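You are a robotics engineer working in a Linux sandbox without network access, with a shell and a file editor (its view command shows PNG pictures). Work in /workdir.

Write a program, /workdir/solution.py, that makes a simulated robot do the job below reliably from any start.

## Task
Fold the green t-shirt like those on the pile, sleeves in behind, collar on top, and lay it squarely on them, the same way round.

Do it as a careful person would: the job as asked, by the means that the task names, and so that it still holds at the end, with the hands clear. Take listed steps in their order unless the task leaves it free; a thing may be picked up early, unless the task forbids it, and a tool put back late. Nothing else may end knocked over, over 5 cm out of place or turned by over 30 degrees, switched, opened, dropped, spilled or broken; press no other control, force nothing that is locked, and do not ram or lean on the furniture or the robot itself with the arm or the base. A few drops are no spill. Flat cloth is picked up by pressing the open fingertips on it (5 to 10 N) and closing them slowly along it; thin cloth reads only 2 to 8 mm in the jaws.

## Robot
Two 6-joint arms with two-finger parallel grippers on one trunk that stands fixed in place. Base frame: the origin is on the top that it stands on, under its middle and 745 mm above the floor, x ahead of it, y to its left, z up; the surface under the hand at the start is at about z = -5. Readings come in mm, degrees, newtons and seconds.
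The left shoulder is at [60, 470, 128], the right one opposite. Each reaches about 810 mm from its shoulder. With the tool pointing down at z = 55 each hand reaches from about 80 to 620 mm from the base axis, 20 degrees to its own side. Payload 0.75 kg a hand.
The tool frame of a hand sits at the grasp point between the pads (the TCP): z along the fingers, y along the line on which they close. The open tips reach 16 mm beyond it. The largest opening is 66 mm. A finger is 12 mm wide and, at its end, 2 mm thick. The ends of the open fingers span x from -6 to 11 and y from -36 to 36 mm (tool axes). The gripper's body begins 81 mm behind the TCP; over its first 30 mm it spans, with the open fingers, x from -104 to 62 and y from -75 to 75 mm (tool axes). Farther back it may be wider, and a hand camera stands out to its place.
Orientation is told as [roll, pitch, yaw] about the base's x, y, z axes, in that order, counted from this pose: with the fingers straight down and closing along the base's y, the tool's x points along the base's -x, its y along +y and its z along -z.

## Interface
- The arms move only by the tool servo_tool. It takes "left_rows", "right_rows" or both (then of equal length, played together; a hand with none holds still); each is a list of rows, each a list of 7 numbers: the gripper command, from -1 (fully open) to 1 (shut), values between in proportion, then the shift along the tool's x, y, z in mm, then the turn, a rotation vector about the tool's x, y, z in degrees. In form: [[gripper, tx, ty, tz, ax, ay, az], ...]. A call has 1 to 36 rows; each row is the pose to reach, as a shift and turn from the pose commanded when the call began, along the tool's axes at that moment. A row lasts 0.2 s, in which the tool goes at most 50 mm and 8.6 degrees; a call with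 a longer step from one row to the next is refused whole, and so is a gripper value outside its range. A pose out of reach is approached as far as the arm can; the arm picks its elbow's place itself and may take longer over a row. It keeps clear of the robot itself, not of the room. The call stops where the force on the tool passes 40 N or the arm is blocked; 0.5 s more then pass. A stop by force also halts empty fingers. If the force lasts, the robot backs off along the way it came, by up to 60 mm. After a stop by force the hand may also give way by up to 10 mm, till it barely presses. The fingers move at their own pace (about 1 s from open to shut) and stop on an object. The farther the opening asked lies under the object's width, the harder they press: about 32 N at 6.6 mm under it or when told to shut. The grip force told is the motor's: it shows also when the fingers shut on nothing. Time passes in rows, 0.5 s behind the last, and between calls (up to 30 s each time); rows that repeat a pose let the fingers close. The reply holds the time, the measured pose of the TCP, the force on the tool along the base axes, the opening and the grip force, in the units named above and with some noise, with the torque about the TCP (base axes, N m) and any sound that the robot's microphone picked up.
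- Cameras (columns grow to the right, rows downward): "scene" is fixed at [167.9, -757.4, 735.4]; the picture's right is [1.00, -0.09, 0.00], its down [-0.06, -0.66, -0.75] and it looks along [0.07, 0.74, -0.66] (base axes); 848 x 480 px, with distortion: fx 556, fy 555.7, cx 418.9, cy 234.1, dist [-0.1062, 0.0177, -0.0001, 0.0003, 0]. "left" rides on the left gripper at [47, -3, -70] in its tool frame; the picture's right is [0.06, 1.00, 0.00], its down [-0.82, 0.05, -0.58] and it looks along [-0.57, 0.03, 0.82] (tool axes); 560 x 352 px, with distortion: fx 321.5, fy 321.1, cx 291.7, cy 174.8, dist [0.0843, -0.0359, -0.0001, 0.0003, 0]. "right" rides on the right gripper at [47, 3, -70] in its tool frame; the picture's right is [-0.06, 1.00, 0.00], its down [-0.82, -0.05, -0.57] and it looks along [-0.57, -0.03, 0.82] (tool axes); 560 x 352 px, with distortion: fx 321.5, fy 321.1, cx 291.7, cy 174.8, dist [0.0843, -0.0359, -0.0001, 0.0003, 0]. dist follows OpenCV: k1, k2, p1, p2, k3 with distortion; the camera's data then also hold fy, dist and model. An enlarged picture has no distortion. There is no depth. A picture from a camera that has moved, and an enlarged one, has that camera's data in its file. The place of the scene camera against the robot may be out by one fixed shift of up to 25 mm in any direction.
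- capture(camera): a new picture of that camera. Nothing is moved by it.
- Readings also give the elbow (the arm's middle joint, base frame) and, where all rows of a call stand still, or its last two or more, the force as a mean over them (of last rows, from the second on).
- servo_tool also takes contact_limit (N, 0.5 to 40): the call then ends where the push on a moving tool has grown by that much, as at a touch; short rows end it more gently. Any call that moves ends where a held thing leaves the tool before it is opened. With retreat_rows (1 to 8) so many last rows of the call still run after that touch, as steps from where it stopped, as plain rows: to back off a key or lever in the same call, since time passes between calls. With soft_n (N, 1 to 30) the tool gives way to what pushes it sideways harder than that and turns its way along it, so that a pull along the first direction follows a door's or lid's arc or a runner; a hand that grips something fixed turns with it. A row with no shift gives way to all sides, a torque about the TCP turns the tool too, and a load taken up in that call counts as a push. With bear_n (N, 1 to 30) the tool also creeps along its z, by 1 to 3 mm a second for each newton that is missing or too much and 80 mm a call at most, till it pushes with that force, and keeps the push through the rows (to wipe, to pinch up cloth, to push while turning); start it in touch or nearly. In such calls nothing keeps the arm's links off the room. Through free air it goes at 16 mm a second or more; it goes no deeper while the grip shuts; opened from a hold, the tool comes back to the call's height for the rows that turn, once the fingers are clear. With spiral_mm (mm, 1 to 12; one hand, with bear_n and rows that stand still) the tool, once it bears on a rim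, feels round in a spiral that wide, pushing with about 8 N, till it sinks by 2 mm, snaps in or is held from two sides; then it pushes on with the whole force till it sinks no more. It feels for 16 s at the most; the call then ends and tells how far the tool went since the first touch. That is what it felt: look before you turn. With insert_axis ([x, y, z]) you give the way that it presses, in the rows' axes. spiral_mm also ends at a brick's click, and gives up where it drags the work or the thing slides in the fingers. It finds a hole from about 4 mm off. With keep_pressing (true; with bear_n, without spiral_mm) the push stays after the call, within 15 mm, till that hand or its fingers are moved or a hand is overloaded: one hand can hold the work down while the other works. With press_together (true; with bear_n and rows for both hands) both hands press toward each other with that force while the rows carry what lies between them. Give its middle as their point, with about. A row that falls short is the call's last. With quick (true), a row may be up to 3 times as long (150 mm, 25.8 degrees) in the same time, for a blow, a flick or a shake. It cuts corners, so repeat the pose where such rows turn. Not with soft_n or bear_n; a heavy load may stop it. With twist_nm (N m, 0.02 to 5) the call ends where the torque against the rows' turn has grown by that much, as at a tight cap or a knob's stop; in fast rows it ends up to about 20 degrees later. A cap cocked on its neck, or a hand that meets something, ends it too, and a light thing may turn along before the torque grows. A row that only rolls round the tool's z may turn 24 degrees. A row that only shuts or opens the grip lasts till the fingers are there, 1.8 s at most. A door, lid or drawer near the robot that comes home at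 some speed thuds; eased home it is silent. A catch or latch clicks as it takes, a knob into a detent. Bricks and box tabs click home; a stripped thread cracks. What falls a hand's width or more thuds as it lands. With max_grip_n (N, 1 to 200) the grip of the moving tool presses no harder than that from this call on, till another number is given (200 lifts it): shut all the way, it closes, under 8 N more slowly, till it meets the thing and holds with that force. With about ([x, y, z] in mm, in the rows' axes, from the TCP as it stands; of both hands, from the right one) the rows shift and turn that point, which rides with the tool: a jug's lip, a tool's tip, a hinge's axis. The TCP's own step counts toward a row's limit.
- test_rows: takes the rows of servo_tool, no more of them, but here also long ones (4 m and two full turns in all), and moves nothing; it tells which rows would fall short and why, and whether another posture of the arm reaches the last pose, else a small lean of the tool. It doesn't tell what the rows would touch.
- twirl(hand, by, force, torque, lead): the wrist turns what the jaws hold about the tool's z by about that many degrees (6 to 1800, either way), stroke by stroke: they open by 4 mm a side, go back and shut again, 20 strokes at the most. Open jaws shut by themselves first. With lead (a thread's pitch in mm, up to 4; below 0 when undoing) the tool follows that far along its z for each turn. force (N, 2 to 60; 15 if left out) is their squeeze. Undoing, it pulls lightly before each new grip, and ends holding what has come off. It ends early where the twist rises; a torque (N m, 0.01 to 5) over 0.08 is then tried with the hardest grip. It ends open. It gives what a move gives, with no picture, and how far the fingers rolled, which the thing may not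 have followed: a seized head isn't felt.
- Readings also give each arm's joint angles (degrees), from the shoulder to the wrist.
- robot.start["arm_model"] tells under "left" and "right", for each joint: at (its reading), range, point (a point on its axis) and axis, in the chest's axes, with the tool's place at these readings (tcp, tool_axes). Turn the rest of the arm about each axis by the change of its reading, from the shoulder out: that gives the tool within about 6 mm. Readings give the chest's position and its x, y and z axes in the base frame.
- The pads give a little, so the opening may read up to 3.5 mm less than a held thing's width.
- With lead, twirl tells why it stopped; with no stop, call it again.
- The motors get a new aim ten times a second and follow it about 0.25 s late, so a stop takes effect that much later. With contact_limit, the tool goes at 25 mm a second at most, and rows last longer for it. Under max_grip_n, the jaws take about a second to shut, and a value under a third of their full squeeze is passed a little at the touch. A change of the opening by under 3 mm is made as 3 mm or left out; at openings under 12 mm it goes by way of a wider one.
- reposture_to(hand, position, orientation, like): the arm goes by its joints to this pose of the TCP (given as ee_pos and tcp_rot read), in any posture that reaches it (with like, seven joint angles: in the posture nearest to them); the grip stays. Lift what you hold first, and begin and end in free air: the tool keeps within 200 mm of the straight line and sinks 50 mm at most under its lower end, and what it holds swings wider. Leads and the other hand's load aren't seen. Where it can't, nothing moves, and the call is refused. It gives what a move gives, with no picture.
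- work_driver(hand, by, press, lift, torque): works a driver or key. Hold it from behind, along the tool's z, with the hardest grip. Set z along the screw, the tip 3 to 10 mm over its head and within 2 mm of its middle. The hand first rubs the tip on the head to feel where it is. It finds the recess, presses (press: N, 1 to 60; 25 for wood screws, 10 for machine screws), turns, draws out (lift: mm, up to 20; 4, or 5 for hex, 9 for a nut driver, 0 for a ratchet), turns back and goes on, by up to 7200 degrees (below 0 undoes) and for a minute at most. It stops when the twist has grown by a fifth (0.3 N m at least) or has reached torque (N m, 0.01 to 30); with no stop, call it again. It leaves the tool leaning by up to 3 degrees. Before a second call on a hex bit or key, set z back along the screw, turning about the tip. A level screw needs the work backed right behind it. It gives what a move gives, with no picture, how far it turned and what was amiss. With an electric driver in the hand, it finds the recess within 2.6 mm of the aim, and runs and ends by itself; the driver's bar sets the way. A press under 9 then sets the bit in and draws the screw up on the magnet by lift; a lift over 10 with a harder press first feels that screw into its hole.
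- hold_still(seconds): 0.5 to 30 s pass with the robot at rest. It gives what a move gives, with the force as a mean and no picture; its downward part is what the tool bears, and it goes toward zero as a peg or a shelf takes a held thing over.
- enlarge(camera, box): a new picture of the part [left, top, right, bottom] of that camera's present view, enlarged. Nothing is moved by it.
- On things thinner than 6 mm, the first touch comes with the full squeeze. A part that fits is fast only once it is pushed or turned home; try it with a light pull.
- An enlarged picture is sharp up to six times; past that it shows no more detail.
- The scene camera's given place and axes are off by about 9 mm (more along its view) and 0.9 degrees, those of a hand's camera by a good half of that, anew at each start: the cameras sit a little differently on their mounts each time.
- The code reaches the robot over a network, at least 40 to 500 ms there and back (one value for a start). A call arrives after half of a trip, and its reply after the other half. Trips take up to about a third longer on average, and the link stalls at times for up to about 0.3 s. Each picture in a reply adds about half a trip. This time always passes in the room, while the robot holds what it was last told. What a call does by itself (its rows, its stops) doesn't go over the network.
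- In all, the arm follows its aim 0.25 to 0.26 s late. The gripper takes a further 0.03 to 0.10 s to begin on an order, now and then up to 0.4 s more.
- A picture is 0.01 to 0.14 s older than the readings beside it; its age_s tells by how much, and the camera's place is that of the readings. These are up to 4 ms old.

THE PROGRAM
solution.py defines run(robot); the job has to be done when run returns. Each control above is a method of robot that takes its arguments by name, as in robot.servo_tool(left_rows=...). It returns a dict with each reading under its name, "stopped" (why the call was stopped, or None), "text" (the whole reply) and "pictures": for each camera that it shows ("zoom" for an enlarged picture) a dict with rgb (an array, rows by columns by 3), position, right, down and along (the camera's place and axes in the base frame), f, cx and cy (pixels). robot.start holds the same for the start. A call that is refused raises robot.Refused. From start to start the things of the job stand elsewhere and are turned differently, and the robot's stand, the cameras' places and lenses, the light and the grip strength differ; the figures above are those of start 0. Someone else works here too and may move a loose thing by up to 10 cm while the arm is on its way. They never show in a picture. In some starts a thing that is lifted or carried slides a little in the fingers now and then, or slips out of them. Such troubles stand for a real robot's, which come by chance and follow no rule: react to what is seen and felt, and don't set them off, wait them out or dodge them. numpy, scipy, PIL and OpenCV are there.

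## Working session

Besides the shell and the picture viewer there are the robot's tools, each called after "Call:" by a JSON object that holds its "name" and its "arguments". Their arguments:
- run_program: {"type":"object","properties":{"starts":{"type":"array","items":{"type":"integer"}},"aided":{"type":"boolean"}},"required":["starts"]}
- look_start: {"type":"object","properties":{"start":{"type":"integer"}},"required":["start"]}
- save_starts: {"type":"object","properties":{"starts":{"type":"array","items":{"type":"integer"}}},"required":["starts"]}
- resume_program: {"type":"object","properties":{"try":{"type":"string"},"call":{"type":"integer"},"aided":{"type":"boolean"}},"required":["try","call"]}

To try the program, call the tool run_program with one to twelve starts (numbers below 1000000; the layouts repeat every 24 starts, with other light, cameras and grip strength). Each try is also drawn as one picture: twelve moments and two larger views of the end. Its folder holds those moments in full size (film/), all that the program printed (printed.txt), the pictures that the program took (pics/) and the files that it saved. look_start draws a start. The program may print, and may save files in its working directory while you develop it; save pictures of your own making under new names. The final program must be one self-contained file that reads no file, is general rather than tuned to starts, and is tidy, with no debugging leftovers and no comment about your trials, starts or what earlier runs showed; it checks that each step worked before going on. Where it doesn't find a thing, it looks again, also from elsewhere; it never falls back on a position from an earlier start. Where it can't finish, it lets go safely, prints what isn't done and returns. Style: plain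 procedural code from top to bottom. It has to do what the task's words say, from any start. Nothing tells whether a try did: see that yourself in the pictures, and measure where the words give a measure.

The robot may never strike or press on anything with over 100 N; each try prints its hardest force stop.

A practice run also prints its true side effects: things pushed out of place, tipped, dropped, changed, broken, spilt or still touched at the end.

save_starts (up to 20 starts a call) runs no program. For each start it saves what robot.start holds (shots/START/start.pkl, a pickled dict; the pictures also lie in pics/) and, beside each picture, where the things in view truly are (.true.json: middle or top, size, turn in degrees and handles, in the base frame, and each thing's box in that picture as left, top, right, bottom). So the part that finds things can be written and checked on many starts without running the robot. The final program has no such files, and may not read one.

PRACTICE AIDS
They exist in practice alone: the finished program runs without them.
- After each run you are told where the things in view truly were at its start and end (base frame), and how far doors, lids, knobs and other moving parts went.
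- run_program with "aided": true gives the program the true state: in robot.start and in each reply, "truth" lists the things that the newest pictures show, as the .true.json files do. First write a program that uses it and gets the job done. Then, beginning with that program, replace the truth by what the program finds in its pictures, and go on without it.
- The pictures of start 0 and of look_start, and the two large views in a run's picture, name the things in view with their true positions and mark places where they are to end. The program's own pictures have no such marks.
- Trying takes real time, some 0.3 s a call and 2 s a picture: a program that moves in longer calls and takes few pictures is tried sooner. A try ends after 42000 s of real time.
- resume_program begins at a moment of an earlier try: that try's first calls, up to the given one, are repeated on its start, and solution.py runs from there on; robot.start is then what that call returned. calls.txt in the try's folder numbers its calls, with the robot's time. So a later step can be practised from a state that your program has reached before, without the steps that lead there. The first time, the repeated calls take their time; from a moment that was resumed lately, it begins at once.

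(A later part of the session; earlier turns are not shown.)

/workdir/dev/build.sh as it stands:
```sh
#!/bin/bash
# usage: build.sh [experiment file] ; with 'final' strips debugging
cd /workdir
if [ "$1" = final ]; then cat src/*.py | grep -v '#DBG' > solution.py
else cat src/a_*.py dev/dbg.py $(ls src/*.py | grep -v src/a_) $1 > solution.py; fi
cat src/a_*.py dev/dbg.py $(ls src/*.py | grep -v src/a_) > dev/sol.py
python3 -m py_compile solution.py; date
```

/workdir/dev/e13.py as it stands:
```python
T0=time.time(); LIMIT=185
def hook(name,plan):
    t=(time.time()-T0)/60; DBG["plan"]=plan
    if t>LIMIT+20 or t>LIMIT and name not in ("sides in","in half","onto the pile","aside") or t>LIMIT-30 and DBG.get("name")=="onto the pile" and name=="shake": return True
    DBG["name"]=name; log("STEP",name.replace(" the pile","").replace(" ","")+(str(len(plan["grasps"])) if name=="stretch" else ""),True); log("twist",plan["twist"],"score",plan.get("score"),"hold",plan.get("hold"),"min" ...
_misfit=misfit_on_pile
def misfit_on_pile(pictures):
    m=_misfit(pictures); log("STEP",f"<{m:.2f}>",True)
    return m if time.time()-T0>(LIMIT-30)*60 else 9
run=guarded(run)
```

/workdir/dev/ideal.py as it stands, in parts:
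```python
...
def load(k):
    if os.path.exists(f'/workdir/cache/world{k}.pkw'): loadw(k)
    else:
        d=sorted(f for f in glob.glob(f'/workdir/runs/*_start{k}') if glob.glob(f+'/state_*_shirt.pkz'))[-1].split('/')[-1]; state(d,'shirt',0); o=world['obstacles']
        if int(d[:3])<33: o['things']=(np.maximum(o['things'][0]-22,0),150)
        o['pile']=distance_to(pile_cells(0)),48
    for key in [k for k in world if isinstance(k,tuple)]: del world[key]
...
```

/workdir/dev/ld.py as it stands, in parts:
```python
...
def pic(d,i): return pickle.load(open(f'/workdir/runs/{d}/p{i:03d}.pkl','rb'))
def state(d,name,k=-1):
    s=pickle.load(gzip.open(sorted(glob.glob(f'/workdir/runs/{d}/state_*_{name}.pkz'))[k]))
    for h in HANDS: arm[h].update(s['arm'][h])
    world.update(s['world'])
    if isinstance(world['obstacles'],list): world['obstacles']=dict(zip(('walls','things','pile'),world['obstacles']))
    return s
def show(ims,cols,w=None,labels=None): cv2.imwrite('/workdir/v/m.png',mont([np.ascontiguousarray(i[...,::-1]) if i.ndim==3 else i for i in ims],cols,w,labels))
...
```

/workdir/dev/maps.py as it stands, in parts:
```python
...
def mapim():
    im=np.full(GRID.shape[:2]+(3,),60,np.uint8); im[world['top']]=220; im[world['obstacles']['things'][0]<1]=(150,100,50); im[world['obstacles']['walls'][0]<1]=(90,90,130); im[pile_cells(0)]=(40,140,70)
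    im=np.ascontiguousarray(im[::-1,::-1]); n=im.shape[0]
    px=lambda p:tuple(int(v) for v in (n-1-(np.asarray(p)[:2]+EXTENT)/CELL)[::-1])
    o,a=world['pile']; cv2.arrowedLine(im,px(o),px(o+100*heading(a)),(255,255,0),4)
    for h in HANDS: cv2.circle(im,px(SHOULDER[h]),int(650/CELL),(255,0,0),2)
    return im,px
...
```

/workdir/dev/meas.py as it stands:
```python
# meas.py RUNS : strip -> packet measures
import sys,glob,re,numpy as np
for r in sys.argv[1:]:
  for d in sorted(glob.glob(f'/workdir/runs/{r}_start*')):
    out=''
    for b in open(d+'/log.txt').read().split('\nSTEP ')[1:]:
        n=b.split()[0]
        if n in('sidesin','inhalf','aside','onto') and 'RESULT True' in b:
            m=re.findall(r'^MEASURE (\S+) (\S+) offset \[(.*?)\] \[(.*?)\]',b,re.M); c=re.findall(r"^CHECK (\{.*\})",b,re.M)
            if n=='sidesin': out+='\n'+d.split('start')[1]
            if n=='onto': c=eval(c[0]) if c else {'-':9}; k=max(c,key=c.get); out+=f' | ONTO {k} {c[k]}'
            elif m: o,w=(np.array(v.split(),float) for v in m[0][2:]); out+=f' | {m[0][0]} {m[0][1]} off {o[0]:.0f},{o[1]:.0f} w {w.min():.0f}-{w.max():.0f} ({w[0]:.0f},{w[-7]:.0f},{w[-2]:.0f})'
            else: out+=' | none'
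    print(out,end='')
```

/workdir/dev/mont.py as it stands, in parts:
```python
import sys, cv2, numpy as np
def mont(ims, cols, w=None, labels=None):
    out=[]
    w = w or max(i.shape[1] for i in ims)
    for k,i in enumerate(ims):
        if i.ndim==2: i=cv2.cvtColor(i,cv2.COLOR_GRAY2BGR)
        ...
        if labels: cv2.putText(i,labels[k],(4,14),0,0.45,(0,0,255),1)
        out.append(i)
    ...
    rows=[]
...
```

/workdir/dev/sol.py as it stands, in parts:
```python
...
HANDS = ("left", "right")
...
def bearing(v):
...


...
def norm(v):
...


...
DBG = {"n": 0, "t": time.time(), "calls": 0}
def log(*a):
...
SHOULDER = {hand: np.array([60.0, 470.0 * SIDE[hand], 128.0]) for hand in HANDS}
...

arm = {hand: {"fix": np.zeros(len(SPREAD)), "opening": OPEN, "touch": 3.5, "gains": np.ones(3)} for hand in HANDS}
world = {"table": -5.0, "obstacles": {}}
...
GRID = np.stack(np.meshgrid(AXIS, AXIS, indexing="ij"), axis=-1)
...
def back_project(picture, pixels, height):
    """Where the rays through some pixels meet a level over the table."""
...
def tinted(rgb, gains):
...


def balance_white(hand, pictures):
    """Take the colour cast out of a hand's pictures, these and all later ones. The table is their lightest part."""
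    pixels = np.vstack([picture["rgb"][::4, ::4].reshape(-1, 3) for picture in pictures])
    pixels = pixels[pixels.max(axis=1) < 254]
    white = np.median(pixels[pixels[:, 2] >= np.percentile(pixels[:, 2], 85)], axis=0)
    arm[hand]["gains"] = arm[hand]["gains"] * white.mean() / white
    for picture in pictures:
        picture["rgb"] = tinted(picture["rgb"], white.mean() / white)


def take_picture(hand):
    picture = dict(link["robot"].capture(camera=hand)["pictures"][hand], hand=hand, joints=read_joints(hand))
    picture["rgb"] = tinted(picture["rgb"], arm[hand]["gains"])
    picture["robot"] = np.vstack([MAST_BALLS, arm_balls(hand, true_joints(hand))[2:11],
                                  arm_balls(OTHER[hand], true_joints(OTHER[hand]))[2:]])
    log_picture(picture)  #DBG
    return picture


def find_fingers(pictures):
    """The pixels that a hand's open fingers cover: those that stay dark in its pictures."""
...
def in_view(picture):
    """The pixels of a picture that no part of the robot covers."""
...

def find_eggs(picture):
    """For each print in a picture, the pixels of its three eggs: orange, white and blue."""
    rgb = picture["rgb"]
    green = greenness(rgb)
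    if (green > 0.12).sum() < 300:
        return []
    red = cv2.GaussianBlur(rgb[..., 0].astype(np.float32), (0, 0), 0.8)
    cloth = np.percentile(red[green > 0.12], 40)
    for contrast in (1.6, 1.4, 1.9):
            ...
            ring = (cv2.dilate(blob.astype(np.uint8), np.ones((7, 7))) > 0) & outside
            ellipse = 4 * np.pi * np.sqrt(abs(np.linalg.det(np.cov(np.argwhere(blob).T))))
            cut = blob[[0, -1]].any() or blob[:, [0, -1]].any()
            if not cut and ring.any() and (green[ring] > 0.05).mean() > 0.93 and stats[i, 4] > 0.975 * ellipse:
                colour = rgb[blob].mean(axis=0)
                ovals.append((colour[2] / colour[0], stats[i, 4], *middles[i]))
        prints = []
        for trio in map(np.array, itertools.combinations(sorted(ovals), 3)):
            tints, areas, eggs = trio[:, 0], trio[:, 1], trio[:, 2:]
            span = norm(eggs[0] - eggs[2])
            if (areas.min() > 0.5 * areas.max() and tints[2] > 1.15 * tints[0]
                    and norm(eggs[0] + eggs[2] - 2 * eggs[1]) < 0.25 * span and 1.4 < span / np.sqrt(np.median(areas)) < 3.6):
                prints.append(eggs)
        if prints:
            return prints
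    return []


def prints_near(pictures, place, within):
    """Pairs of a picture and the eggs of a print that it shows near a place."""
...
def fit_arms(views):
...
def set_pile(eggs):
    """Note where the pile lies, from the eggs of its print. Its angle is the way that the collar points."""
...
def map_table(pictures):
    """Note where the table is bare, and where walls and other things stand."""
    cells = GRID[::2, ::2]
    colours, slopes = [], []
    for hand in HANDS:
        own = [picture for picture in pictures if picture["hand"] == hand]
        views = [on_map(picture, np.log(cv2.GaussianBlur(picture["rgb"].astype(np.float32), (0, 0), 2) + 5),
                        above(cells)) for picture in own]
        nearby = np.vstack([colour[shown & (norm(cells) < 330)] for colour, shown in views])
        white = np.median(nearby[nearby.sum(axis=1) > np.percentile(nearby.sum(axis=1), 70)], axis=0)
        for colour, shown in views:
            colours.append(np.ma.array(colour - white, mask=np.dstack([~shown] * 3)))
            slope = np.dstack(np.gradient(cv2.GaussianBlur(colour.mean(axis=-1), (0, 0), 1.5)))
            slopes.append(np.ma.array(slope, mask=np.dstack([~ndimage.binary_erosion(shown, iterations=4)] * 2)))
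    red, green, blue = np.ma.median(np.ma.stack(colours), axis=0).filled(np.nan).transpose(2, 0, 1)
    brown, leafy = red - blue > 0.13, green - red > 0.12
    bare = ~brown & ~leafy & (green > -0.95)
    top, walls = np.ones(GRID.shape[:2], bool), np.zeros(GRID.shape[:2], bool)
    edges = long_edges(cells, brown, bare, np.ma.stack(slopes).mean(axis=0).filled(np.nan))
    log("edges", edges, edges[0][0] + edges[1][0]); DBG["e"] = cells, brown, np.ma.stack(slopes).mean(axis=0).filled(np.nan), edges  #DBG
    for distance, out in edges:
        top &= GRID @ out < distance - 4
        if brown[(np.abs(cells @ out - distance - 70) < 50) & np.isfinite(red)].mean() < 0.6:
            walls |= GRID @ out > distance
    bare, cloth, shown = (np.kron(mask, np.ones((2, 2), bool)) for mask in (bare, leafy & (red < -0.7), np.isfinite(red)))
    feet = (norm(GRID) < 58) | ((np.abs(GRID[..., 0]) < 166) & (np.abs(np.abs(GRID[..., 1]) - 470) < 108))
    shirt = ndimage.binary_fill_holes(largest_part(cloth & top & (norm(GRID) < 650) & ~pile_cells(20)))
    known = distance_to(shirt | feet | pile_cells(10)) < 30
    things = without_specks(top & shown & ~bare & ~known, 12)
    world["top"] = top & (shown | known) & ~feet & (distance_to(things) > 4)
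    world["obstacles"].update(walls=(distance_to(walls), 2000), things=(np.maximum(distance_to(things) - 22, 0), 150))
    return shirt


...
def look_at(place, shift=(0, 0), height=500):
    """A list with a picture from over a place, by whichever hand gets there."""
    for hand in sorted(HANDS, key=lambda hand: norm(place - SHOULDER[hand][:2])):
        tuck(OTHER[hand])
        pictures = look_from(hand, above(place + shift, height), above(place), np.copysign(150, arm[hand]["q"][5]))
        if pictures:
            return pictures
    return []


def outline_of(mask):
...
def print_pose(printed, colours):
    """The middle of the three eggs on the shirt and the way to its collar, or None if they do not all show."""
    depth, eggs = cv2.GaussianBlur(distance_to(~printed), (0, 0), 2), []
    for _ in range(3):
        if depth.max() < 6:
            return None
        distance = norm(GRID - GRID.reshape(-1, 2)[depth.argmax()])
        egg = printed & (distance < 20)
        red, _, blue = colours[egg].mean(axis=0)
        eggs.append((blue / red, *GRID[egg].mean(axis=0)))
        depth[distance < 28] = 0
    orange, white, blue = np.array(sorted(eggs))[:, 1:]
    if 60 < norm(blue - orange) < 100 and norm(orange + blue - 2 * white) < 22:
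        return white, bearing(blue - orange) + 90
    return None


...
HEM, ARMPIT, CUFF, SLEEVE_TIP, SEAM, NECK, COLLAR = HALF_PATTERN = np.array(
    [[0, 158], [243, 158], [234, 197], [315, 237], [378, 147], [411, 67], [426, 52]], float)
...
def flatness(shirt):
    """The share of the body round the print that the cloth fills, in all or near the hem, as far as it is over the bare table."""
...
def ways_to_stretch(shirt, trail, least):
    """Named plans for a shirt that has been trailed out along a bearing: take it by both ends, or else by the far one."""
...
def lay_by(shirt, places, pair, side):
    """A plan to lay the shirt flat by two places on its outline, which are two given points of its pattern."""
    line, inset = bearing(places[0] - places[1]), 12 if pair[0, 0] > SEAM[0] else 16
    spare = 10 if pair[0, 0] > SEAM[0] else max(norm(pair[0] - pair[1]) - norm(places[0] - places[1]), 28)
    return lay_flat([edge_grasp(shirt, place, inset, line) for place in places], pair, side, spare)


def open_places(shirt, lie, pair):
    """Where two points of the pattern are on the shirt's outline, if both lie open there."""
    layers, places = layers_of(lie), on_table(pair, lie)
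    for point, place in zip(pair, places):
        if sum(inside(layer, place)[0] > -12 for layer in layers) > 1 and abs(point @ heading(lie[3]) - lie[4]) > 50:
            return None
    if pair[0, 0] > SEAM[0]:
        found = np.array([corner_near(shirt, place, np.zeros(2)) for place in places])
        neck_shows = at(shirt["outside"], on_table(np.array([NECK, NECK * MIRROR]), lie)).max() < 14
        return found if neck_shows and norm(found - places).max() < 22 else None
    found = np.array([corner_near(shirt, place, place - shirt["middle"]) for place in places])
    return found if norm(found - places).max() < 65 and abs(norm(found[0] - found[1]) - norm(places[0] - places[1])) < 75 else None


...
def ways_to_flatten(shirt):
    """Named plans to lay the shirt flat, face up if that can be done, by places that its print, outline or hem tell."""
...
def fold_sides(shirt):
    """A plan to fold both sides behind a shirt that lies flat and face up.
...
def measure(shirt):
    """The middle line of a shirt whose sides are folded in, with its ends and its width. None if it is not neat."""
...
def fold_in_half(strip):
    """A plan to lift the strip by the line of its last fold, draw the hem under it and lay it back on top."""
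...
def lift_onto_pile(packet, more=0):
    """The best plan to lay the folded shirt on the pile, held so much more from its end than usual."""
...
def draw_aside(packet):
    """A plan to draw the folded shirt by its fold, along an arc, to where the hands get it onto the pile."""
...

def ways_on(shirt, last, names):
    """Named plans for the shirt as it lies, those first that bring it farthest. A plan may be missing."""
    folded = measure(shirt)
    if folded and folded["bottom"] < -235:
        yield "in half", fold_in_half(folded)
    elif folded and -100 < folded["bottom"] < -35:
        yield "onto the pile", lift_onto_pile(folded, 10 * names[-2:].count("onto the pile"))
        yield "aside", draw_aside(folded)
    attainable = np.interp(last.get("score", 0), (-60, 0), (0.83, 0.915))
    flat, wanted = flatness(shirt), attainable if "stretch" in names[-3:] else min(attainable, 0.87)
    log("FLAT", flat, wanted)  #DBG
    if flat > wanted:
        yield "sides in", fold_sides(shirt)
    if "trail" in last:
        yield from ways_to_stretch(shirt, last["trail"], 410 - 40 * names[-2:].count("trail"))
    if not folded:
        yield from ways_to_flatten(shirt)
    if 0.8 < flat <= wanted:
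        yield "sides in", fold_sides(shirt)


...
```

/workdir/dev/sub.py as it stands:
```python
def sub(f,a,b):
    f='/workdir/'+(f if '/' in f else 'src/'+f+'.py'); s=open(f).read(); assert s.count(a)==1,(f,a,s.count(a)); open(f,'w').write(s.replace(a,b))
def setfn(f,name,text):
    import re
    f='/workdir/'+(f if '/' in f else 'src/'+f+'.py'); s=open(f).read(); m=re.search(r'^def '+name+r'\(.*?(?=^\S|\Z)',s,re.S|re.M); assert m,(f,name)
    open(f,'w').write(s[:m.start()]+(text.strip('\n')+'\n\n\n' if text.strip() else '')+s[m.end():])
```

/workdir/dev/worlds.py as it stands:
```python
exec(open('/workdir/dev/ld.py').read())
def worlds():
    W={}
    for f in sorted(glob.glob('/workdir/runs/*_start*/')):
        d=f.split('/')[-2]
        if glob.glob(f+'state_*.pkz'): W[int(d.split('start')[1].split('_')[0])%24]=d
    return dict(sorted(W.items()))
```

```bash
cd /workdir; export OMP_NUM_THREADS=1; python3 dev/meas.py 045 | cut -c1-220
```

```text
120 | -270 164 off -4,-6 w 138-155 (152,152,139)
120 | -264 172 off 2,-2 w 167-180 (180,178,170) | -60 163 off 4,-2 w 179-201 (179,187,200) | ONTO askew 0.66
120 | -263 173 off -10,-12 w 166-173 (166,173,167) | -58 166 off -13,-18 w 174-209 (176,185,204)
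120 | -258 171 off 0,-0 w 156-171 (156,158,168) | -60 164 off -4,-0 w 159-181 (160,166,177) | ONTO falls short 0.93
121 | -270 172 off -10,-10 w 173-192 (186,191,183) | -60 165 off -12,-0 w 194-208 (194,197,208) | -57 165 off -13,-8 w 190-212 (190,203,209) | ONTO sticks out 1.96
121 | -271 164 off -8,-14 w 159-174 (174,167,161) | -65 156 off -7,-10 w 165-179 (165,172,178) | ONTO sticks out 1.04
123 | -266 172 off 5,-2 w 168-177 (171,177,170) | -61 166 off 5,-7 w 185-207 (185,194,207) | ONTO sticks out 0.58
126 | -265 165 off 4,15 w 159-176 (173,163,173) | -68 159 off 6,8 w 173-195 (173,176,190) | -66 158 off 7,12 w 173-195 (173,183,190) | ONTO off the middle 0.67
128 | none
128 | -263 165 off 4,-9 w 155-179 (155,163,173) | -64 158 off 9,9 w 159-202 (163,185,202) | ONTO lumpy 1.44
128 | -260 165 off 2,-6 w 161-181 (161,180,166) | -62 174 off 2,11 w 190-205 (191,199,203)
131 | -265 163 off 2,-6 w 165-169 (167,166,167) | -66 157 off -2,-1 w 171-205 (171,194,204) | -68 162 off -5,-2 w 171-213 (171,197,208)
131 | -268 169 off 6,0 w 155-165 (165,159,156) | -62 165 off 7,17 w 158-179 (159,169,168)
131 | -266 167 off 8,8 w 153-162 (156,157,159) | -64 158 off 8,4 w 158-185 (158,173,183) | -66 159 off 5,2 w 160-187 (160,177,182)
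132 | -266 163 off -8,0 w 172-177 (177,174,175) | -66 157 off 2,9 w 179-211 (179,191,210)
134 | -269 168 off -0,3 w 169-178 (173,173,178) | -60 165 off -9,-14 w 181-200 (181,185,194) | ONTO sticks out 0.88
134 | -266 170 off 1,-0 w 167-180 (180,173,169) | -61 162 off -0,-4 w 173-188 (175,177,185) | ONTO sticks out 0.73
138 | -270 160 off -3,-4 w 161-176 (176,174,164) | -72 153 off -5,-14 w 168-198 (174,186,176)
138 | -264 168 off 4,3 w 148-173 (173,171,161) | -58 166 off -1,-7 w 170-201 (172,194,195) | ONTO - 9
140 | none
140 | -269 166 off 8,10 w 166-173 (166,171,171) | -55 159 off 3,-4 w 182-211 (182,192,210) | ONTO sticks out 1.65
143 | -255 167 off 10,4 w 145-160 (156,149,160) | -64 169 off 13,26 w 155-186 (155,171,173)
143 | -279 154 off 11,16 w 171-193 (193,177,183) | -75 152 off 11,18 w 175-207 (175,192,198)
```

```bash
cd /workdir; python3 - <<'E'
import glob,re
for d in sorted(glob.glob('runs/04[45]_start*')):
    B=open(d+'/log.txt').read().split('\nSTATE'); prev=''
    for k,b in enumerate(B):
        m=[x for x in re.findall(r'^STEP (\S+)',b,re.M) if x[0]!='<']
        if m and m[-1]=='shoulders' and prev in('inhalf','aside','sidesin'):
            L=b.split('\n'); i=[j for j,l in enumerate(L) if l.startswith('PLAN')][0]
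            print(d[5:],k,re.sub(' +',' ',L[i])[:250])
            for l in L[i:]:
                if ' carry' in l and ' w ' in l and float(re.findall(r' w (\S+)',l)[0])<20: print('   ',re.sub(' +',' ',l)[:150])
        if m: prev=m[-1]
E
```

```text
044_start103 8 PLAN l [378.3 141.2 2.3 52.4 0. 0. ] -> [457.1 279.4 12. 102.4 0. 0. ] r [264. -10.2 3.9 232.4 7.9 -6.1] -> [502.9 80.6 12. 282.4 18.9 30.7]
044_start103 12 PLAN l [388. 123.3 2.4 35.5 0. 0. ] -> [490.1 281.5 12. 95.5 0. 0. ] r [236.6 15.1 2.1 35.5 0. 0. ] -> [509.9 78.5 12. 95.5 32.5 23.2]
044_start111 9 PLAN l [338.3 206.6 1.1 291.7 0. 0. ] -> [457.9 279.6 12. 281.7 0. 0. ] r [399.1 60. 6. 291.7 27.9 11.1] -> [502.1 80.4 12. 281.7 32.5 15.6]
044_start116 8 PLAN l [330. 127.8 2.7 26. -4.4 9. ] -> [413. 278.4 12. 106. -2.4 -9.7] r [183.8 58.5 5.6 206. 4.4 -9. ] -> [467. 81.6 12. 286. 23.5 17.1]
044_start119 7 PLAN l [256.3 254.6 5.8 287.5 0. 0. ] -> [443.9 281.9 12. 267.5 0. 0. ] r [311. 84. 4.6 287.5 19.1 6. ] -> [436.1 78.1 12. 267.5 25.4 7.6]
044_start98 27 PLAN l [111.9 57.4 -0.8 32. 0. 0. ] -> [460.3 260.1 12. -78. 0. 0. ] r [ 272.7 154.5 8.1 -148. -21.2 33.9] -> [ 499.7 59.9 12. -258. 39.1 8.3]
045_start120 22 PLAN l [337.4 228. 2.7 111.9 0. 0. ] -> [460.7 300.2 12. 101.9 0. 0. ] r [401.2 61.1 4.2 111.9 18.6 7.5] -> [499.3 99.8 12. 101.9 25.8 23.1]
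045_start131 13 PLAN r [ 87.8 109.7 3. -160.2 -6.8 18.8] -> [ 34.2 162.1 12. -130.2 -15.3 12.9] l [262.5 172.6 2.3 19.8 0. 0. ] -> [165.8 317.9 12. 49.8 0. 0. ]
```

```bash
cd /workdir; export OMP_NUM_THREADS=1; cat > /tmp/t.py <<'E'
exec(open('/workdir/dev/ld.py').read())
for d,k in (('045_start120',14),('045_start120',15),('045_start134',8)):
    st=state(d,'shirt',k)
    for t in st['truth']: print(d,k,t)
E
python3 /tmp/t.py; timeout 280 python3 -u dev/t_st.py 045.120:14,045.120:15,045.134:7,045.134:8,045.123:17,045.123:18 6 240
```

```text
045_start120 14 {'name': 'green t-shirt', 'centre': [293.0, 114.0, 7.0], 'corners': [[421.0, 45.0, -5.0], [373.0, 221.0, 5.0], [176.0, 176.0, 1.0], [225.0, 1.0, 9.0]], 'top_z': 30.0, 'own_corners': [[302.0, 179.0, -5.0], [349.0, 106.0, -5.0], [340.0, 170.0, 16.0], [339.0, 103.0, 8.0]], 'lies_open': 0.29, 'neck': [401.0, 152.0, -5.0]}
045_start120 14 {'name': 'folded green t-shirt', 'centre': [165.0, -178.0, 24.0], 'size': [189.0, 229.0, 21.0], 'yaw': -108.0, 'tilt': 0, 'foot_top_z': [14.0, 35.0]}
045_start120 14 {'name': 'folded green t-shirt', 'centre': [160.0, -185.0, 3.0], 'size': [189.0, 229.0, 21.0], 'yaw': -111.0, 'tilt': 0, 'foot_top_z': [-9.0, 16.0]}
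045_start120 14 {'name': 'washing basket', 'centre': [513.0, -386.0, 58.0], 'size': [360.0, 250.0, 130.0], 'yaw': -88.0, 'tilt': 0, 'foot_top_z': [-7.0, 123.0]}
045_start120 15 {'name': 'green t-shirt', 'centre': [160.0, -173.0, 52.0], 'corners': [[281.0, -120.0, 45.0], [99.0, -58.0, 39.0], [45.0, -236.0, 49.0], [221.0, -294.0, 39.0]], 'top_z': 86.0, 'own_corners': [[238.0, -117.0, 36.0], [195.0, -232.0, 36.0], [226.0, -148.0, 51.0], [189.0, -205.0, 46.0]], 'lies_open': 0.28, 'neck': [268.0, -195.0, 36.0]}
045_start120 15 {'name': 'folded green t-shirt', 'centre': [165.0, -178.0, 24.0], 'size': [189.0, 229.0, 21.0], 'yaw': -108.0, 'tilt': 0, 'foot_top_z': [14.0, 35.0]}
045_start120 15 {'name': 'folded green t-shirt', 'centre': [160.0, -185.0, 3.0], 'size': [189.0, 229.0, 21.0], 'yaw': -111.0, 'tilt': 0, 'foot_top_z': [-9.0, 16.0]}
045_start134 8 {'name': 'green t-shirt', 'centre': [206.0, -216.0, 58.0], 'corners': [[308.0, -136.0, 45.0], [131.0, -114.0, 49.0], [119.0, -304.0, 40.0], [287.0, -321.0, 44.0]], 'top_z': 97.0, 'own_corners': [[242.0, -166.0, 41.0], [230.0, -287.0, 41.0], [271.0, -199.0, 41.0], [245.0, -274.0, 69.0]], 'lies_open': 0.26, 'neck': [316.0, -217.0, 42.0]}
045_start134 8 {'name': 'folded green t-shirt', 'centre': [215.0, -211.0, 30.0], 'size': [189.0, 229.0, 21.0], 'yaw': -98.0, 'tilt': 0, 'foot_top_z': [19.0, 40.0]}
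045_start134 8 {'name': 'folded green t-shirt', 'centre': [211.0, -217.0, 8.0], 'size': [189.0, 229.0, 21.0], 'yaw': -101.0, 'tilt': 0, 'foot_top_z': [-4.0, 21.0]}
045_start134 8 {'name': 'washing basket', 'centre': [541.0, -214.0, 63.0], 'size': [360.0, 250.0, 130.0], 'yaw': -75.0, 'tilt': 0, 'foot_top_z': [-2.0, 128.0]}
```

View /workdir/v/m.png

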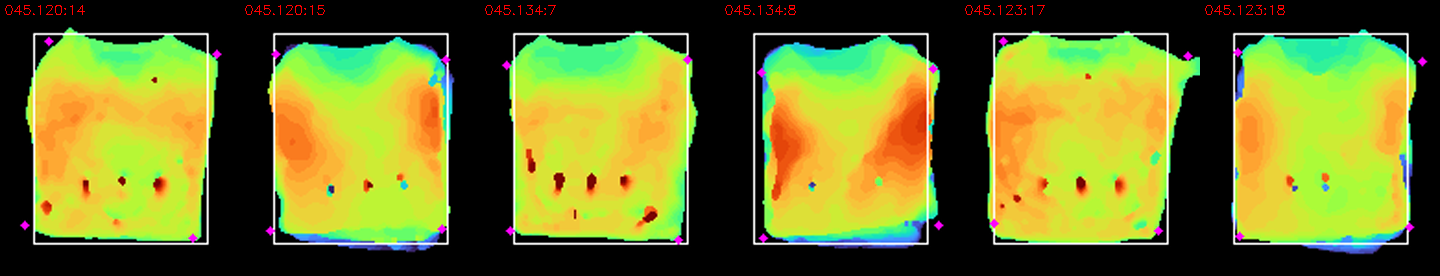

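```bash
cd /workdir; export OMP_NUM_THREADS=1; cat > /tmp/t.py <<'E'
exec(open('/workdir/dev/ld.py').read())
d='045_start130'; n=len(glob.glob(f'/workdir/runs/{d}/p???.pkl')); print(n)
P=[pic(d,i) for i in range(1,n)]
print(''.join(p['hand'][0] for p in P))
I=[1,3,5,9,15,17,19,22,30]
show([P[i]['rgb'] for i in I],3,400,[str(i) for i in I])
for i in I: print(i,np.percentile(P[i]['rgb'].reshape(-1,3),[5,25,50,75],axis=0).astype(int).tolist())
E
python3 /tmp/t.py; grep -v '^ *#' runs/045_start130/log.txt | cut -c1-200 | head
```

```text
118
lllllllrrrrrrrllllllllllllllllllllllllllllllllllllllllllllllllllllllrrrrrrrrrrrrrrrrrrrrrrrrrrrrrrrrrrrrrrrrrrrrrrrrr
1 [[97, 98, 98], [147, 147, 140], [254, 254, 254], [255, 255, 255]]
3 [[117, 113, 107], [172, 170, 162], [253, 254, 253], [255, 255, 255]]
5 [[120, 119, 117], [167, 164, 159], [254, 254, 254], [255, 255, 255]]
9 [[62, 52, 44], [79, 68, 56], [178, 135, 97], [242, 209, 182]]
15 [[103, 101, 99], [133, 132, 131], [253, 253, 250], [255, 255, 255]]
17 [[102, 100, 99], [131, 131, 130], [232, 253, 234], [255, 255, 255]]
19 [[110, 109, 107], [131, 130, 128], [253, 254, 252], [255, 255, 255]]
22 [[127, 124, 117], [159, 157, 155], [252, 253, 252], [255, 255, 255]]
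30 [[120, 120, 116], [149, 147, 145], [239, 253, 248], [255, 255, 255]]
calib ['r', 'r', 'r', 'r', 'r', 'r', 'r', 'r', 'r', 'r'] [0.3 0.3 0.2 0.4 0.3 0.4 0.4 0.2 0.2 0.4] [   0.     0.     0.     0.     0.     0.     0.     0.     0.     0.     0.     0.     0.     0.    
   -0.3    0.    -0.1    0.     0.    -0.     0.    -0.     0.    -0.1   43.7 -121.    31.9   50.1 -161.1   28.2   56.5 -201.7   30.9] 14
edges [(np.float64(608.0), array([ 0.2, -1. ])), (np.float64(384.0), array([-0.2,  1. ]))] 992.0
PILE 35.000000000000014 [ 0.1 -0.3]
PILE 36.000000000000014 [0.1 0.1]
PILE 35.000000000000014 [-0.2 -0.1]
PILE 36.000000000000014 [0.3 0.2]
Trouble the shirt is not to be found within reach on the table
```

View /workdir/v/m.png

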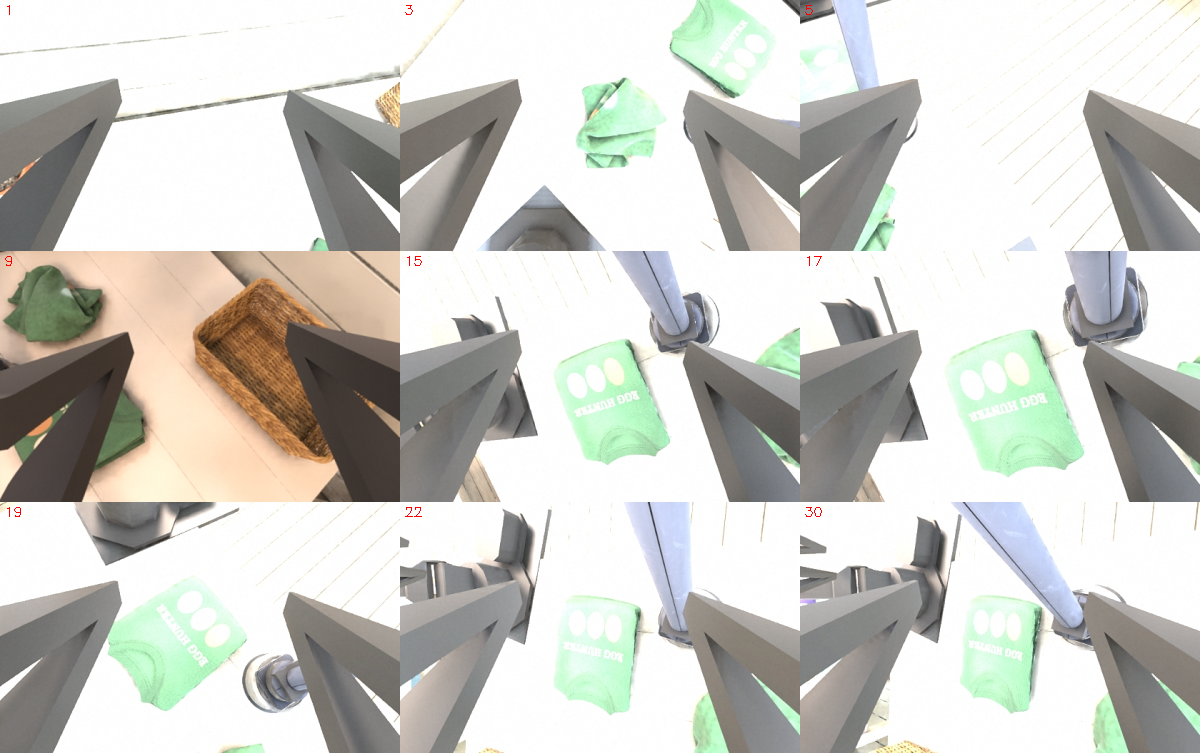

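```bash
cd /workdir; export OMP_NUM_THREADS=1; cat > /tmp/t.py <<'E'
exec(open('/workdir/dev/ld.py').read())
seen={}
for f in sorted(glob.glob('/workdir/runs/0*_start*')):
    d=f.split('/')[-1]
    if int(d[:3])<16 or not os.path.exists(f+'/p014.pkl') or not os.path.exists(f+'/p001.pkl'): continue
    P=[pic(d,i) for i in range(1,15)]
    if ''.join(p['hand'][0] for p in P)[:5]!='lllll': continue
    for h in HANDS:
        Q=[p['rgb'][::4,::4].reshape(-1,3) for p in P if p['hand']==h]
        if Q: px=np.vstack(Q); seen[d.split('start')[1]+h[0]]=(round((px.min(1)>248).mean(),2),round((px.max(1)>=254).mean(),2),int(np.percentile(px.mean(1),15)),int(np.percentile(px.mean(1),85)))
S=sorted(seen.items(),key=lambda x:-x[1][2]); print(len(S)); print(*[f"{k}:{v[0]},{v[1]},{v[2]},{v[3]}" for k,v in S[:12]+S[-6:]])
E
python3 /tmp/t.py; cat dev/t_map.py; cat dev/dbg.py | head -70
```

```text
144
130l:0.62,0.62,126,255 49r:0.04,0.06,60,225 62l:0.02,0.11,60,232 105r:0.02,0.05,60,217 101l:0.05,0.06,59,233 34r:0.01,0.02,58,196 26r:0.02,0.02,58,221 64r:0.01,0.02,58,208 131l:0.05,0.1,58,240 33l:0.05,0.1,55,240 130r:0.0,0.13,55,216 19r:0.0,0.01,54,206 0l:0.0,0.0,37,176 70l:0.0,0.0,37,184 13l:0.0,0.0,36,178 5l:0.0,0.0,36,172 21l:0.0,0.0,35,164 121l:0.0,0.0,35,173
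exec(open('/workdir/dev/ld.py').read())
sol.log=lambda *a:None
for d in sorted(glob.glob('runs/'+sys.argv[1]+'_start*')):
    d=d[5:]
    try: s=state(d,'*',0)
    except IndexError: state(d.replace('011','010'),'survey'); s=state(d.replace('011','010'),'survey')
    P=[pic(d,i) for i in s['around']] if 'around' in s and d[:3]=='010' else [pic(d,i) for i in range(1,15)]
    if 'eggs' in s: set_pile(s['eggs'])
    m=map_table(P)
    cells,brown,slope,edges=sol.DBG['e']; back=edges[1][1]
    usable = ~ndimage.binary_dilation(brown, iterations=8) & np.isfinite(slope[..., 0]); band=(cells[usable]@back/4).astype(int); k=int(edges[1][0]/4)
    st=np.array(ndimage.median(-slope[usable] @ back, band, np.arange(25,k+2)))*1000
    print(d,edges[0][0],edges[1][0],'depth',edges[0][0]+edges[1][0],round(bearing(back),1),'before',st[:-8].max().round(1),'peak',st[-3:].max().round(1),'shirt',m.sum()*4)
import os, pickle, time, copy
np.set_printoptions(precision=1, suppress=True, linewidth=200)
IN_RUN = "_start" in os.getcwd() or "/runs/" in os.getcwd()
START = int("".join(itertools.takewhile(str.isdigit, os.getcwd().split("start")[-1]))) if IN_RUN else -1
DBG = {"n": 0, "t": time.time(), "calls": 0}
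def log(*a):
    if IN_RUN:
        with open("log.txt", "a") as f: print(*a, file=f)
    else: print(*a)
def truth(name="green t-shirt"):
    ts = [x for x in DBG.get("truth") or [] if x["name"] == name]
    return max(ts, key=lambda x: x["centre"][2]) if ts else None
def log_reply(tag, hands):
    r = link["reply"]; now = time.time()
    import sys
    tag = sys._getframe(2).f_code.co_name
    extra = [l for l in r["text"].split("\n") if l and not l.startswith(("time_s", "left_", "right_", "chest", "stops so far", "left joints", "right joints"))]
    for h in hands:
        p = tool_pose(h, arm[h]["q"])[0]; m = tool_pose(h, true_joints(h))[0]
        log(f"  #{DBG['calls']} {tag} t={r['time_s']:.1f} {h[0]} {p} err {m-p} F {r[h+'_wrist_force']} w {r[h+'_width']} g {r[h+'_gripper_force']} real {now-DBG['t']:.0f}")
        with open("joints.txt", "a") as f: print(DBG["calls"], tag, h, *np.round(np.r_[arm[h]["q"], true_joints(h)], 2), file=f)
    if extra: log("   >>", extra)
    DBG["t"] = now
def log_picture(p):
    DBG["n"] += 1; p["id"] = DBG["n"]; p["truth"] = DBG.get("truth")
    pickle.dump(p, open(f"p{DBG['n']:03d}.pkl", "wb"))
def save_state(name, **extra):
    if not IN_RUN: return
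    def slim(v):
        if isinstance(v, dict): return v["id"] if "rgb" in v and "id" in v else {k: slim(x) for k, x in v.items()}
        if isinstance(v, list): return [slim(x) for x in v]
        return v
    import gzip
    pickle.dump(dict(arm=arm, world=world, calls=DBG["calls"], time=link["reply"]["time_s"], truth=DBG.get("truth"), **slim(extra)), gzip.open(f"state_{DBG['calls']:04d}_{name}.pkz", "wb", 1))
    log(f"STATE {name} call {DBG['calls']} t={link['reply']['time_s']} pic {DBG['n']} {time.strftime('%H:%M:%S')}", {k: v for k, v in (truth() or {}).items() if k in ("own_corners", "neck", "lies_open", "top_z")})
class Spy:
    def __init__(self, robot): self._r = robot; DBG["truth"] = robot.start.get("truth")
    def __getattr__(self, k):
        v = getattr(self._r, k)
        if k in ("start", "Refused"): return v
        def f(**kw):
            DBG["calls"] += 1
            r = v(**kw)
            if r.get("truth"): DBG["truth"] = r["truth"]
            return r
        return f


def guarded(f):
    def run(robot):
        try: f(Spy(robot))
        except Exception:
            import traceback; log("CRASH", traceback.format_exc())
    return run


def restore(robot, path):
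    import gzip
    s = pickle.load(gzip.open(path)); link.update(robot=robot, reply=robot.start); world.update(s["world"]); DBG["calls"] = s["calls"]
    for h in HANDS: arm[h].update(s["arm"][h])
    return s
def log_fit():
    t, p = truth(), truth("folded green t-shirt")
    if t and p:
        o, a = np.array(p["centre"][:2]), p["yaw"] + 90; a += 180 * (abs(wrap(a - world["pile"][1])) > 90)
        log("TRUE corners", seen_from(np.array(t["corners"])[:, :2], o, a).round().tolist(), "neck", seen_from(np.array(t["neck"][:2]), o, a).round(), "top", t["top_z"] - p["foot_top_z"][1], "pile", p["centre"], p["yaw"])
```

```bash
cd /workdir; export OMP_NUM_THREADS=1; cat > /tmp/e5.py <<'E'
exec(open('/workdir/dev/sub.py').read())
setfn('d_cam','tinted','''
def develop(picture):
    """Take the camera's colour cast out of a picture, and deepen its tones if the camera is dazzled."""
    camera = arm[picture["hand"]]
    picture["rgb"] = np.uint8(255 * np.minimum(picture["raw"] * camera["gains"] / 255, 1) ** (2.3 if camera["dazzled"] else 1))
''')
setfn('d_cam','balance_white','''
def balance_white(hand, pictures):
    """Learn how to develop a hand's pictures, these and all later ones. The table is their lightest part."""
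    pixels = np.vstack([picture["raw"][::4, ::4].reshape(-1, 3) for picture in pictures])
    usable = pixels[pixels.max(axis=1) < 254]
    white = np.median(usable[usable[:, 2] >= np.percentile(usable[:, 2], 85)], axis=0)
    arm[hand].update(gains=white.mean() / white, dazzled=(pixels.min(axis=1) > 248).mean() > 0.3)
    for picture in pictures:
        develop(picture)
''')
sub('d_cam','''    picture["rgb"] = tinted(picture["rgb"], arm[hand]["gains"])
''','''    picture["raw"] = picture["rgb"]
    develop(picture)
''')
sub('b_arm','"gains": np.ones(3)}','"gains": np.ones(3), "dazzled": False}')
sub('d_cam','''            tints, areas, eggs = trio[:, 0], trio[:, 1], trio[:, 2:]
''','''            tints, areas, eggs = trio[:, 0], trio[:, 1], in_a_row(trio[:, 2:])
''')
sub('d_cam','''def find_eggs(picture):''','''def in_a_row(points):
    """Points in the order of their distance from the first."""
    return points[np.argsort(norm(points - points[0]))]


def find_eggs(picture):''')
sub('g_shirt','orange, white, blue = np.array(sorted(eggs))[:, 1:]','orange, white, blue = in_a_row(np.array(sorted(eggs))[:, 1:])')
sub('g_shirt','key=lambda hand: norm(place - SHOULDER[hand][:2])):\n        tuck','key=lambda hand: norm(place - SHOULDER[hand][:2]) + 600 * arm[hand]["dazzled"]):\n        tuck')
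E
python3 /tmp/e5.py; sed -i 's/pickle.dump(p, open(f"p{DBG/pickle.dump(dict(p, raw=None), open(f"p{DBG/' dev/dbg.py; dev/build.sh dev/e13.py
cat > /tmp/t.py <<'E'
exec(open('/workdir/dev/ld.py').read())
d='045_start130'; P=[pic(d,i) for i in range(1,118)]
for p in P: p['raw']=p['rgb']
for h in HANDS:
    own=[p for p in P[:14] if p['hand']==h]; balance_white(h,own); arm[h]['fingers']=find_fingers(own); print(arm[h]['gains'],arm[h]['dazzled'])
for p in P[14:68]: develop(p)
E=[find_eggs(p) for p in P[:80]]; print(''.join(str(len(e)) for e in E))
near=np.array([50,-161,30]); V=prints_near(P[14:68],near,150); print([round(bearing(np.diff(back_project(p,e,35)[::2],axis=0)[0])) for p,e in V])
for h in HANDS: arm[h]['q']=np.zeros(6)
eggs=fit_arms(V[:10]+prints_near(P[68:90],near,150)[:10]); print(eggs); set_pile(eggs)
pickle.dump((arm,world,P[:14]),open('/tmp/s130.pk','wb'))
show([P[i]['rgb']*in_view(P[i])[...,None] for i in range(14)]+[P[19]['rgb']],5,300)
E
timeout 500 python3 /tmp/t.py
```

```text
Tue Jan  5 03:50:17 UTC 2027
[1. 1. 1.] True
[0.9 1.  1.2] False
00000000001100110000110010010000001001000000001000010010100001001000111111111111
[-81, -81, -81, -82, -82, -81, -81, -81, -81, -81, -81, -81, -80, -81]
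calib ['l', 'l', 'l', 'l', 'l', 'l', 'l', 'l', 'l', 'l', 'r', 'r', 'r', 'r', 'r', 'r', 'r', 'r', 'r', 'r'] [0.4 0.5 0.3 0.3 0.5 0.4 0.2 0.2 0.5 0.4 0.3 0.3 0.2 0.5 0.3 0.4 0.4 0.1 0.3 0.4] [  -0.1    0.1   -0.6   -0.4    0.6   -0.3   -0.6   -0.5   -0.4   -0.     0.3    0.7    0.2   -0.1   -0.    -0.     0.4   -0.2    0.    -0.2   -0.4    0.4    0.5    0.6   -0.6   -0.7    0.1   -0.
   -0.4    0.     0.     0.2    0.1   -0.     0.    -0.4    0.2   -0.    44.9 -121.7   32.8   51.1 -161.9   29.2   57.3 -202.2   31.6] 14
[[  44.9 -121.7   32.8]
 [  51.1 -161.9   29.2]
 [  57.3 -202.2   31.6]]
```

View /workdir/v/m.png

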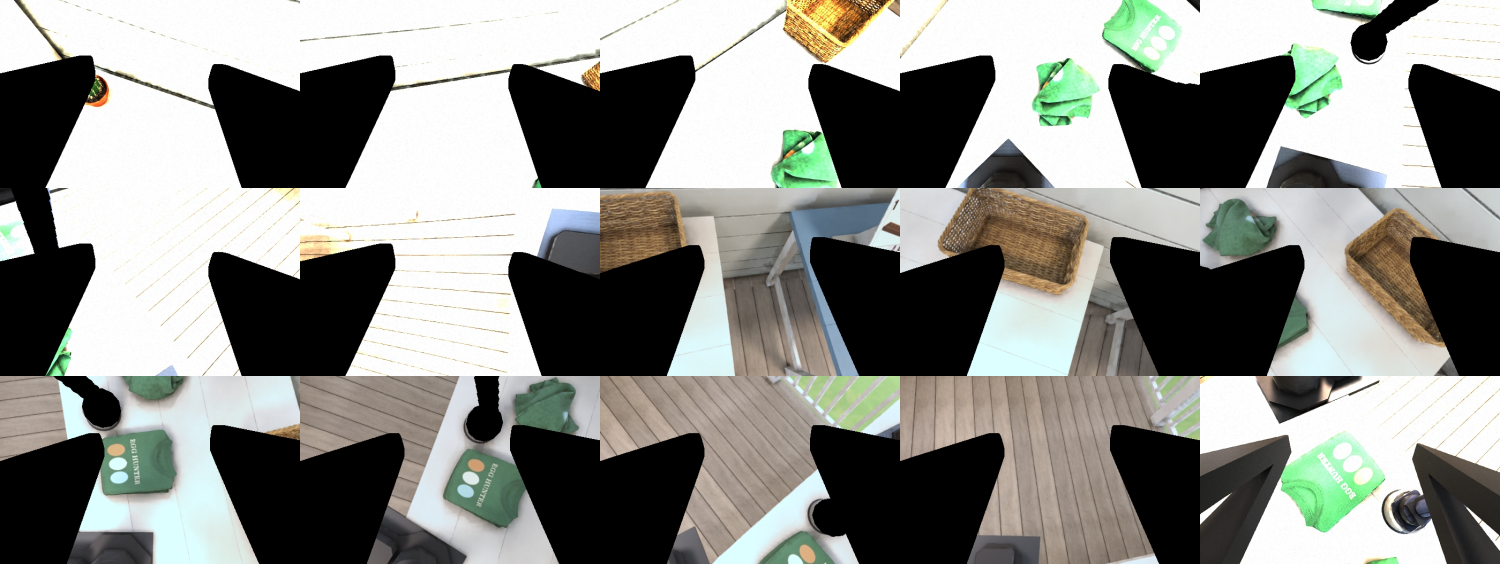

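```bash
cd /workdir; export OMP_NUM_THREADS=1; cat > /tmp/e5.py <<'E'
exec(open('/workdir/dev/sub.py').read())
sub('e_survey','''    colours, slopes = [], []
''','''    colours, slopes, covered = [], [], False
''')
sub('e_survey','''            colours.append(np.ma.array(colour - white, mask=np.dstack([~shown] * 3)))
''','''            covered, blank = covered | shown, arm[hand]["dazzled"] & ((colour - white).min(axis=-1) > -0.4)
            colours.append(np.ma.array(colour - white, mask=np.dstack([~shown | blank] * 3)))
''')
sub('e_survey','''    bare, cloth, shown = (np.kron(mask, np.ones((2, 2), bool)) for mask in (bare, leafy & (red < -0.7), np.isfinite(red)))
''','''    taken, cloth, covered = (np.kron(mask, np.ones((2, 2), bool)) for mask in (np.isfinite(red) & ~bare, leafy & (red < -0.7), covered))
''')
sub('e_survey','top & shown & ~bare & ~known','top & taken & ~known')
sub('e_survey','top & (shown | known)','top & (covered | known)')
E
python3 /tmp/e5.py; dev/build.sh dev/e13.py; cat dev/maps.py | head -20
cat > /tmp/t.py <<'E'
__name__='x'; exec(open('/workdir/dev/maps.py').read())
a,w,P=pickle.load(open('/tmp/s130.pk','rb'))
for h in HANDS: arm[h].update(a[h])
world.update(w); m=map_table(P); print(m.sum()*4,GRID[m].mean(0))
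im,px=mapim(); cv2.polylines(im,[np.array([px(q) for q in outline_of(m)])],True,(0,90,0),3)
state('041_start58','shirt',0); im2,px=mapim()
show([im,im2],2,500)
E
timeout 500 python3 /tmp/t.py
```

```text
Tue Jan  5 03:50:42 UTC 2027
exec(open('/workdir/dev/worlds.py').read())
def mapim():
    im=np.full(GRID.shape[:2]+(3,),60,np.uint8); im[world['top']]=220; im[world['obstacles']['things'][0]<1]=(150,100,50); im[world['obstacles']['walls'][0]<1]=(90,90,130); im[pile_cells(0)]=(40,140,70)
    im=np.ascontiguousarray(im[::-1,::-1]); n=im.shape[0]
    px=lambda p:tuple(int(v) for v in (n-1-(np.asarray(p)[:2]+EXTENT)/CELL)[::-1])
    o,a=world['pile']; cv2.arrowedLine(im,px(o),px(o+100*heading(a)),(255,255,0),4)
    for h in HANDS: cv2.circle(im,px(SHOULDER[h]),int(650/CELL),(255,0,0),2)
    return im,px
if __name__=='__main__':
    ims=[];lab=[]
    for k,d in worlds().items():
        state(d,'*',0); im,px=mapim(); ims.append(im); lab.append(f'{k} {d}')
    show(ims,7,230,lab)
edges [(np.float64(128.0), array([-1. , -0.2])), (np.float64(616.0), array([1. , 0.2]))] 744.0
30368 [146.1 160.5]
```

View /workdir/v/m.png

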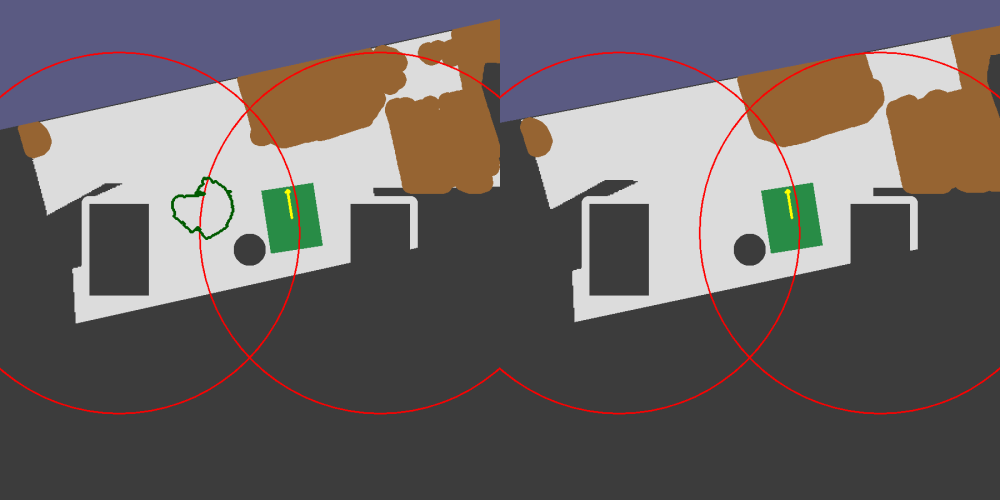

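```bash
cd /workdir; export OMP_NUM_THREADS=1; cat > /tmp/e4.py <<'E'
exec(open('/workdir/dev/sub.py').read())
sub('h_spread','norm(found - places).max() < 22 else None','norm(found - places).max() < (22 if len(lie) > 3 else 40) else None')
sub('h_spread','''    line, inset = bearing(places[0] - places[1]), 12 if pair[0, 0] > SEAM[0] else 16
    spare = 10 if pair[0, 0] > SEAM[0] else max(norm(pair[0] - pair[1]) - norm(places[0] - places[1]), 28)
''','''    line, missing = bearing(places[0] - places[1]), norm(pair[0] - pair[1]) - norm(places[0] - places[1])
    inset, spare = (12, max(missing - 20, 10)) if pair[0, 0] > SEAM[0] else (16, max(missing, 28))
''')
setfn('j_main','ways_on','''
def ways_on(shirt, last, names):
    """Named plans for the shirt as it lies, those first that bring it farthest. A plan may be missing."""
    folded = measure(shirt)
    if folded and folded["bottom"] < -235:
        yield "in half", fold_in_half(folded)
    elif folded and -100 < folded["bottom"] < -35:
        yield "onto the pile", lift_onto_pile(folded, 10 * names[-2:].count("onto the pile"))
        yield "aside", draw_aside(folded)
    flat, wanted = flatness(shirt), 0.865 if "stretch" in names[-3:] and last.get("score", 0) > -30 else 0.835
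    log("FLAT", flat, wanted)  #DBG
    if flat > wanted:
        yield "sides in", fold_sides(shirt)
    if "trail" in last:
        yield from ways_to_stretch(shirt, last["trail"], 410 - 40 * names[-2:].count("trail"))
    if not names or "stretch" in names[-7:] or "stretch" in names[-18:] and "sides in" in names[-6:] or "trail" in last:
        yield from ways_to_flatten(shirt)
    if 0.8 < flat <= wanted:
        yield "sides in", fold_sides(shirt)
''')
E
python3 /tmp/e4.py; grep -n "shoulders" dev/*.py | cut -c1-80 | head -3; python3 - <<'E'
import glob,re
for d in sorted(glob.glob('/workdir/runs/04[45]_start*')):
    B=open(d+'/log.txt').read().split('\nSTATE'); prev=''; o=[]
    for k,b in enumerate(B):
        m=[x for x in re.findall(r'^STEP (\S+)',b,re.M) if x[0]!='<']
        if m and m[-1]=='shake' and prev in('inhalf','aside','sidesin'): o.append(f"{d.split('start')[1]}:{k-1}")
        if m: prev=m[-1]
    print(*o,sep=',',end=',' if o else '')
E
```

```text
dev/e6.py:13:PAIRS={"hems":np.array([HEM,HEM*MIRROR]),"shoulders":np.array([SH,S
dev/e7.py:13:PAIRS={"hems":np.array([HEM,HEM*MIRROR]),"shoulders":np.array([SH,S
dev/e7.py:14:BONUS={"hems":20,"shoulders":60,"sideA":0,"sideB":0}
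100:16,100:24,100:29,108:12,108:19,109:14,116:10,116:31,116:38,119:9,119:18,120:7,128:5,131:16,131:24,132:9,138:11,140:7,143:8,
```

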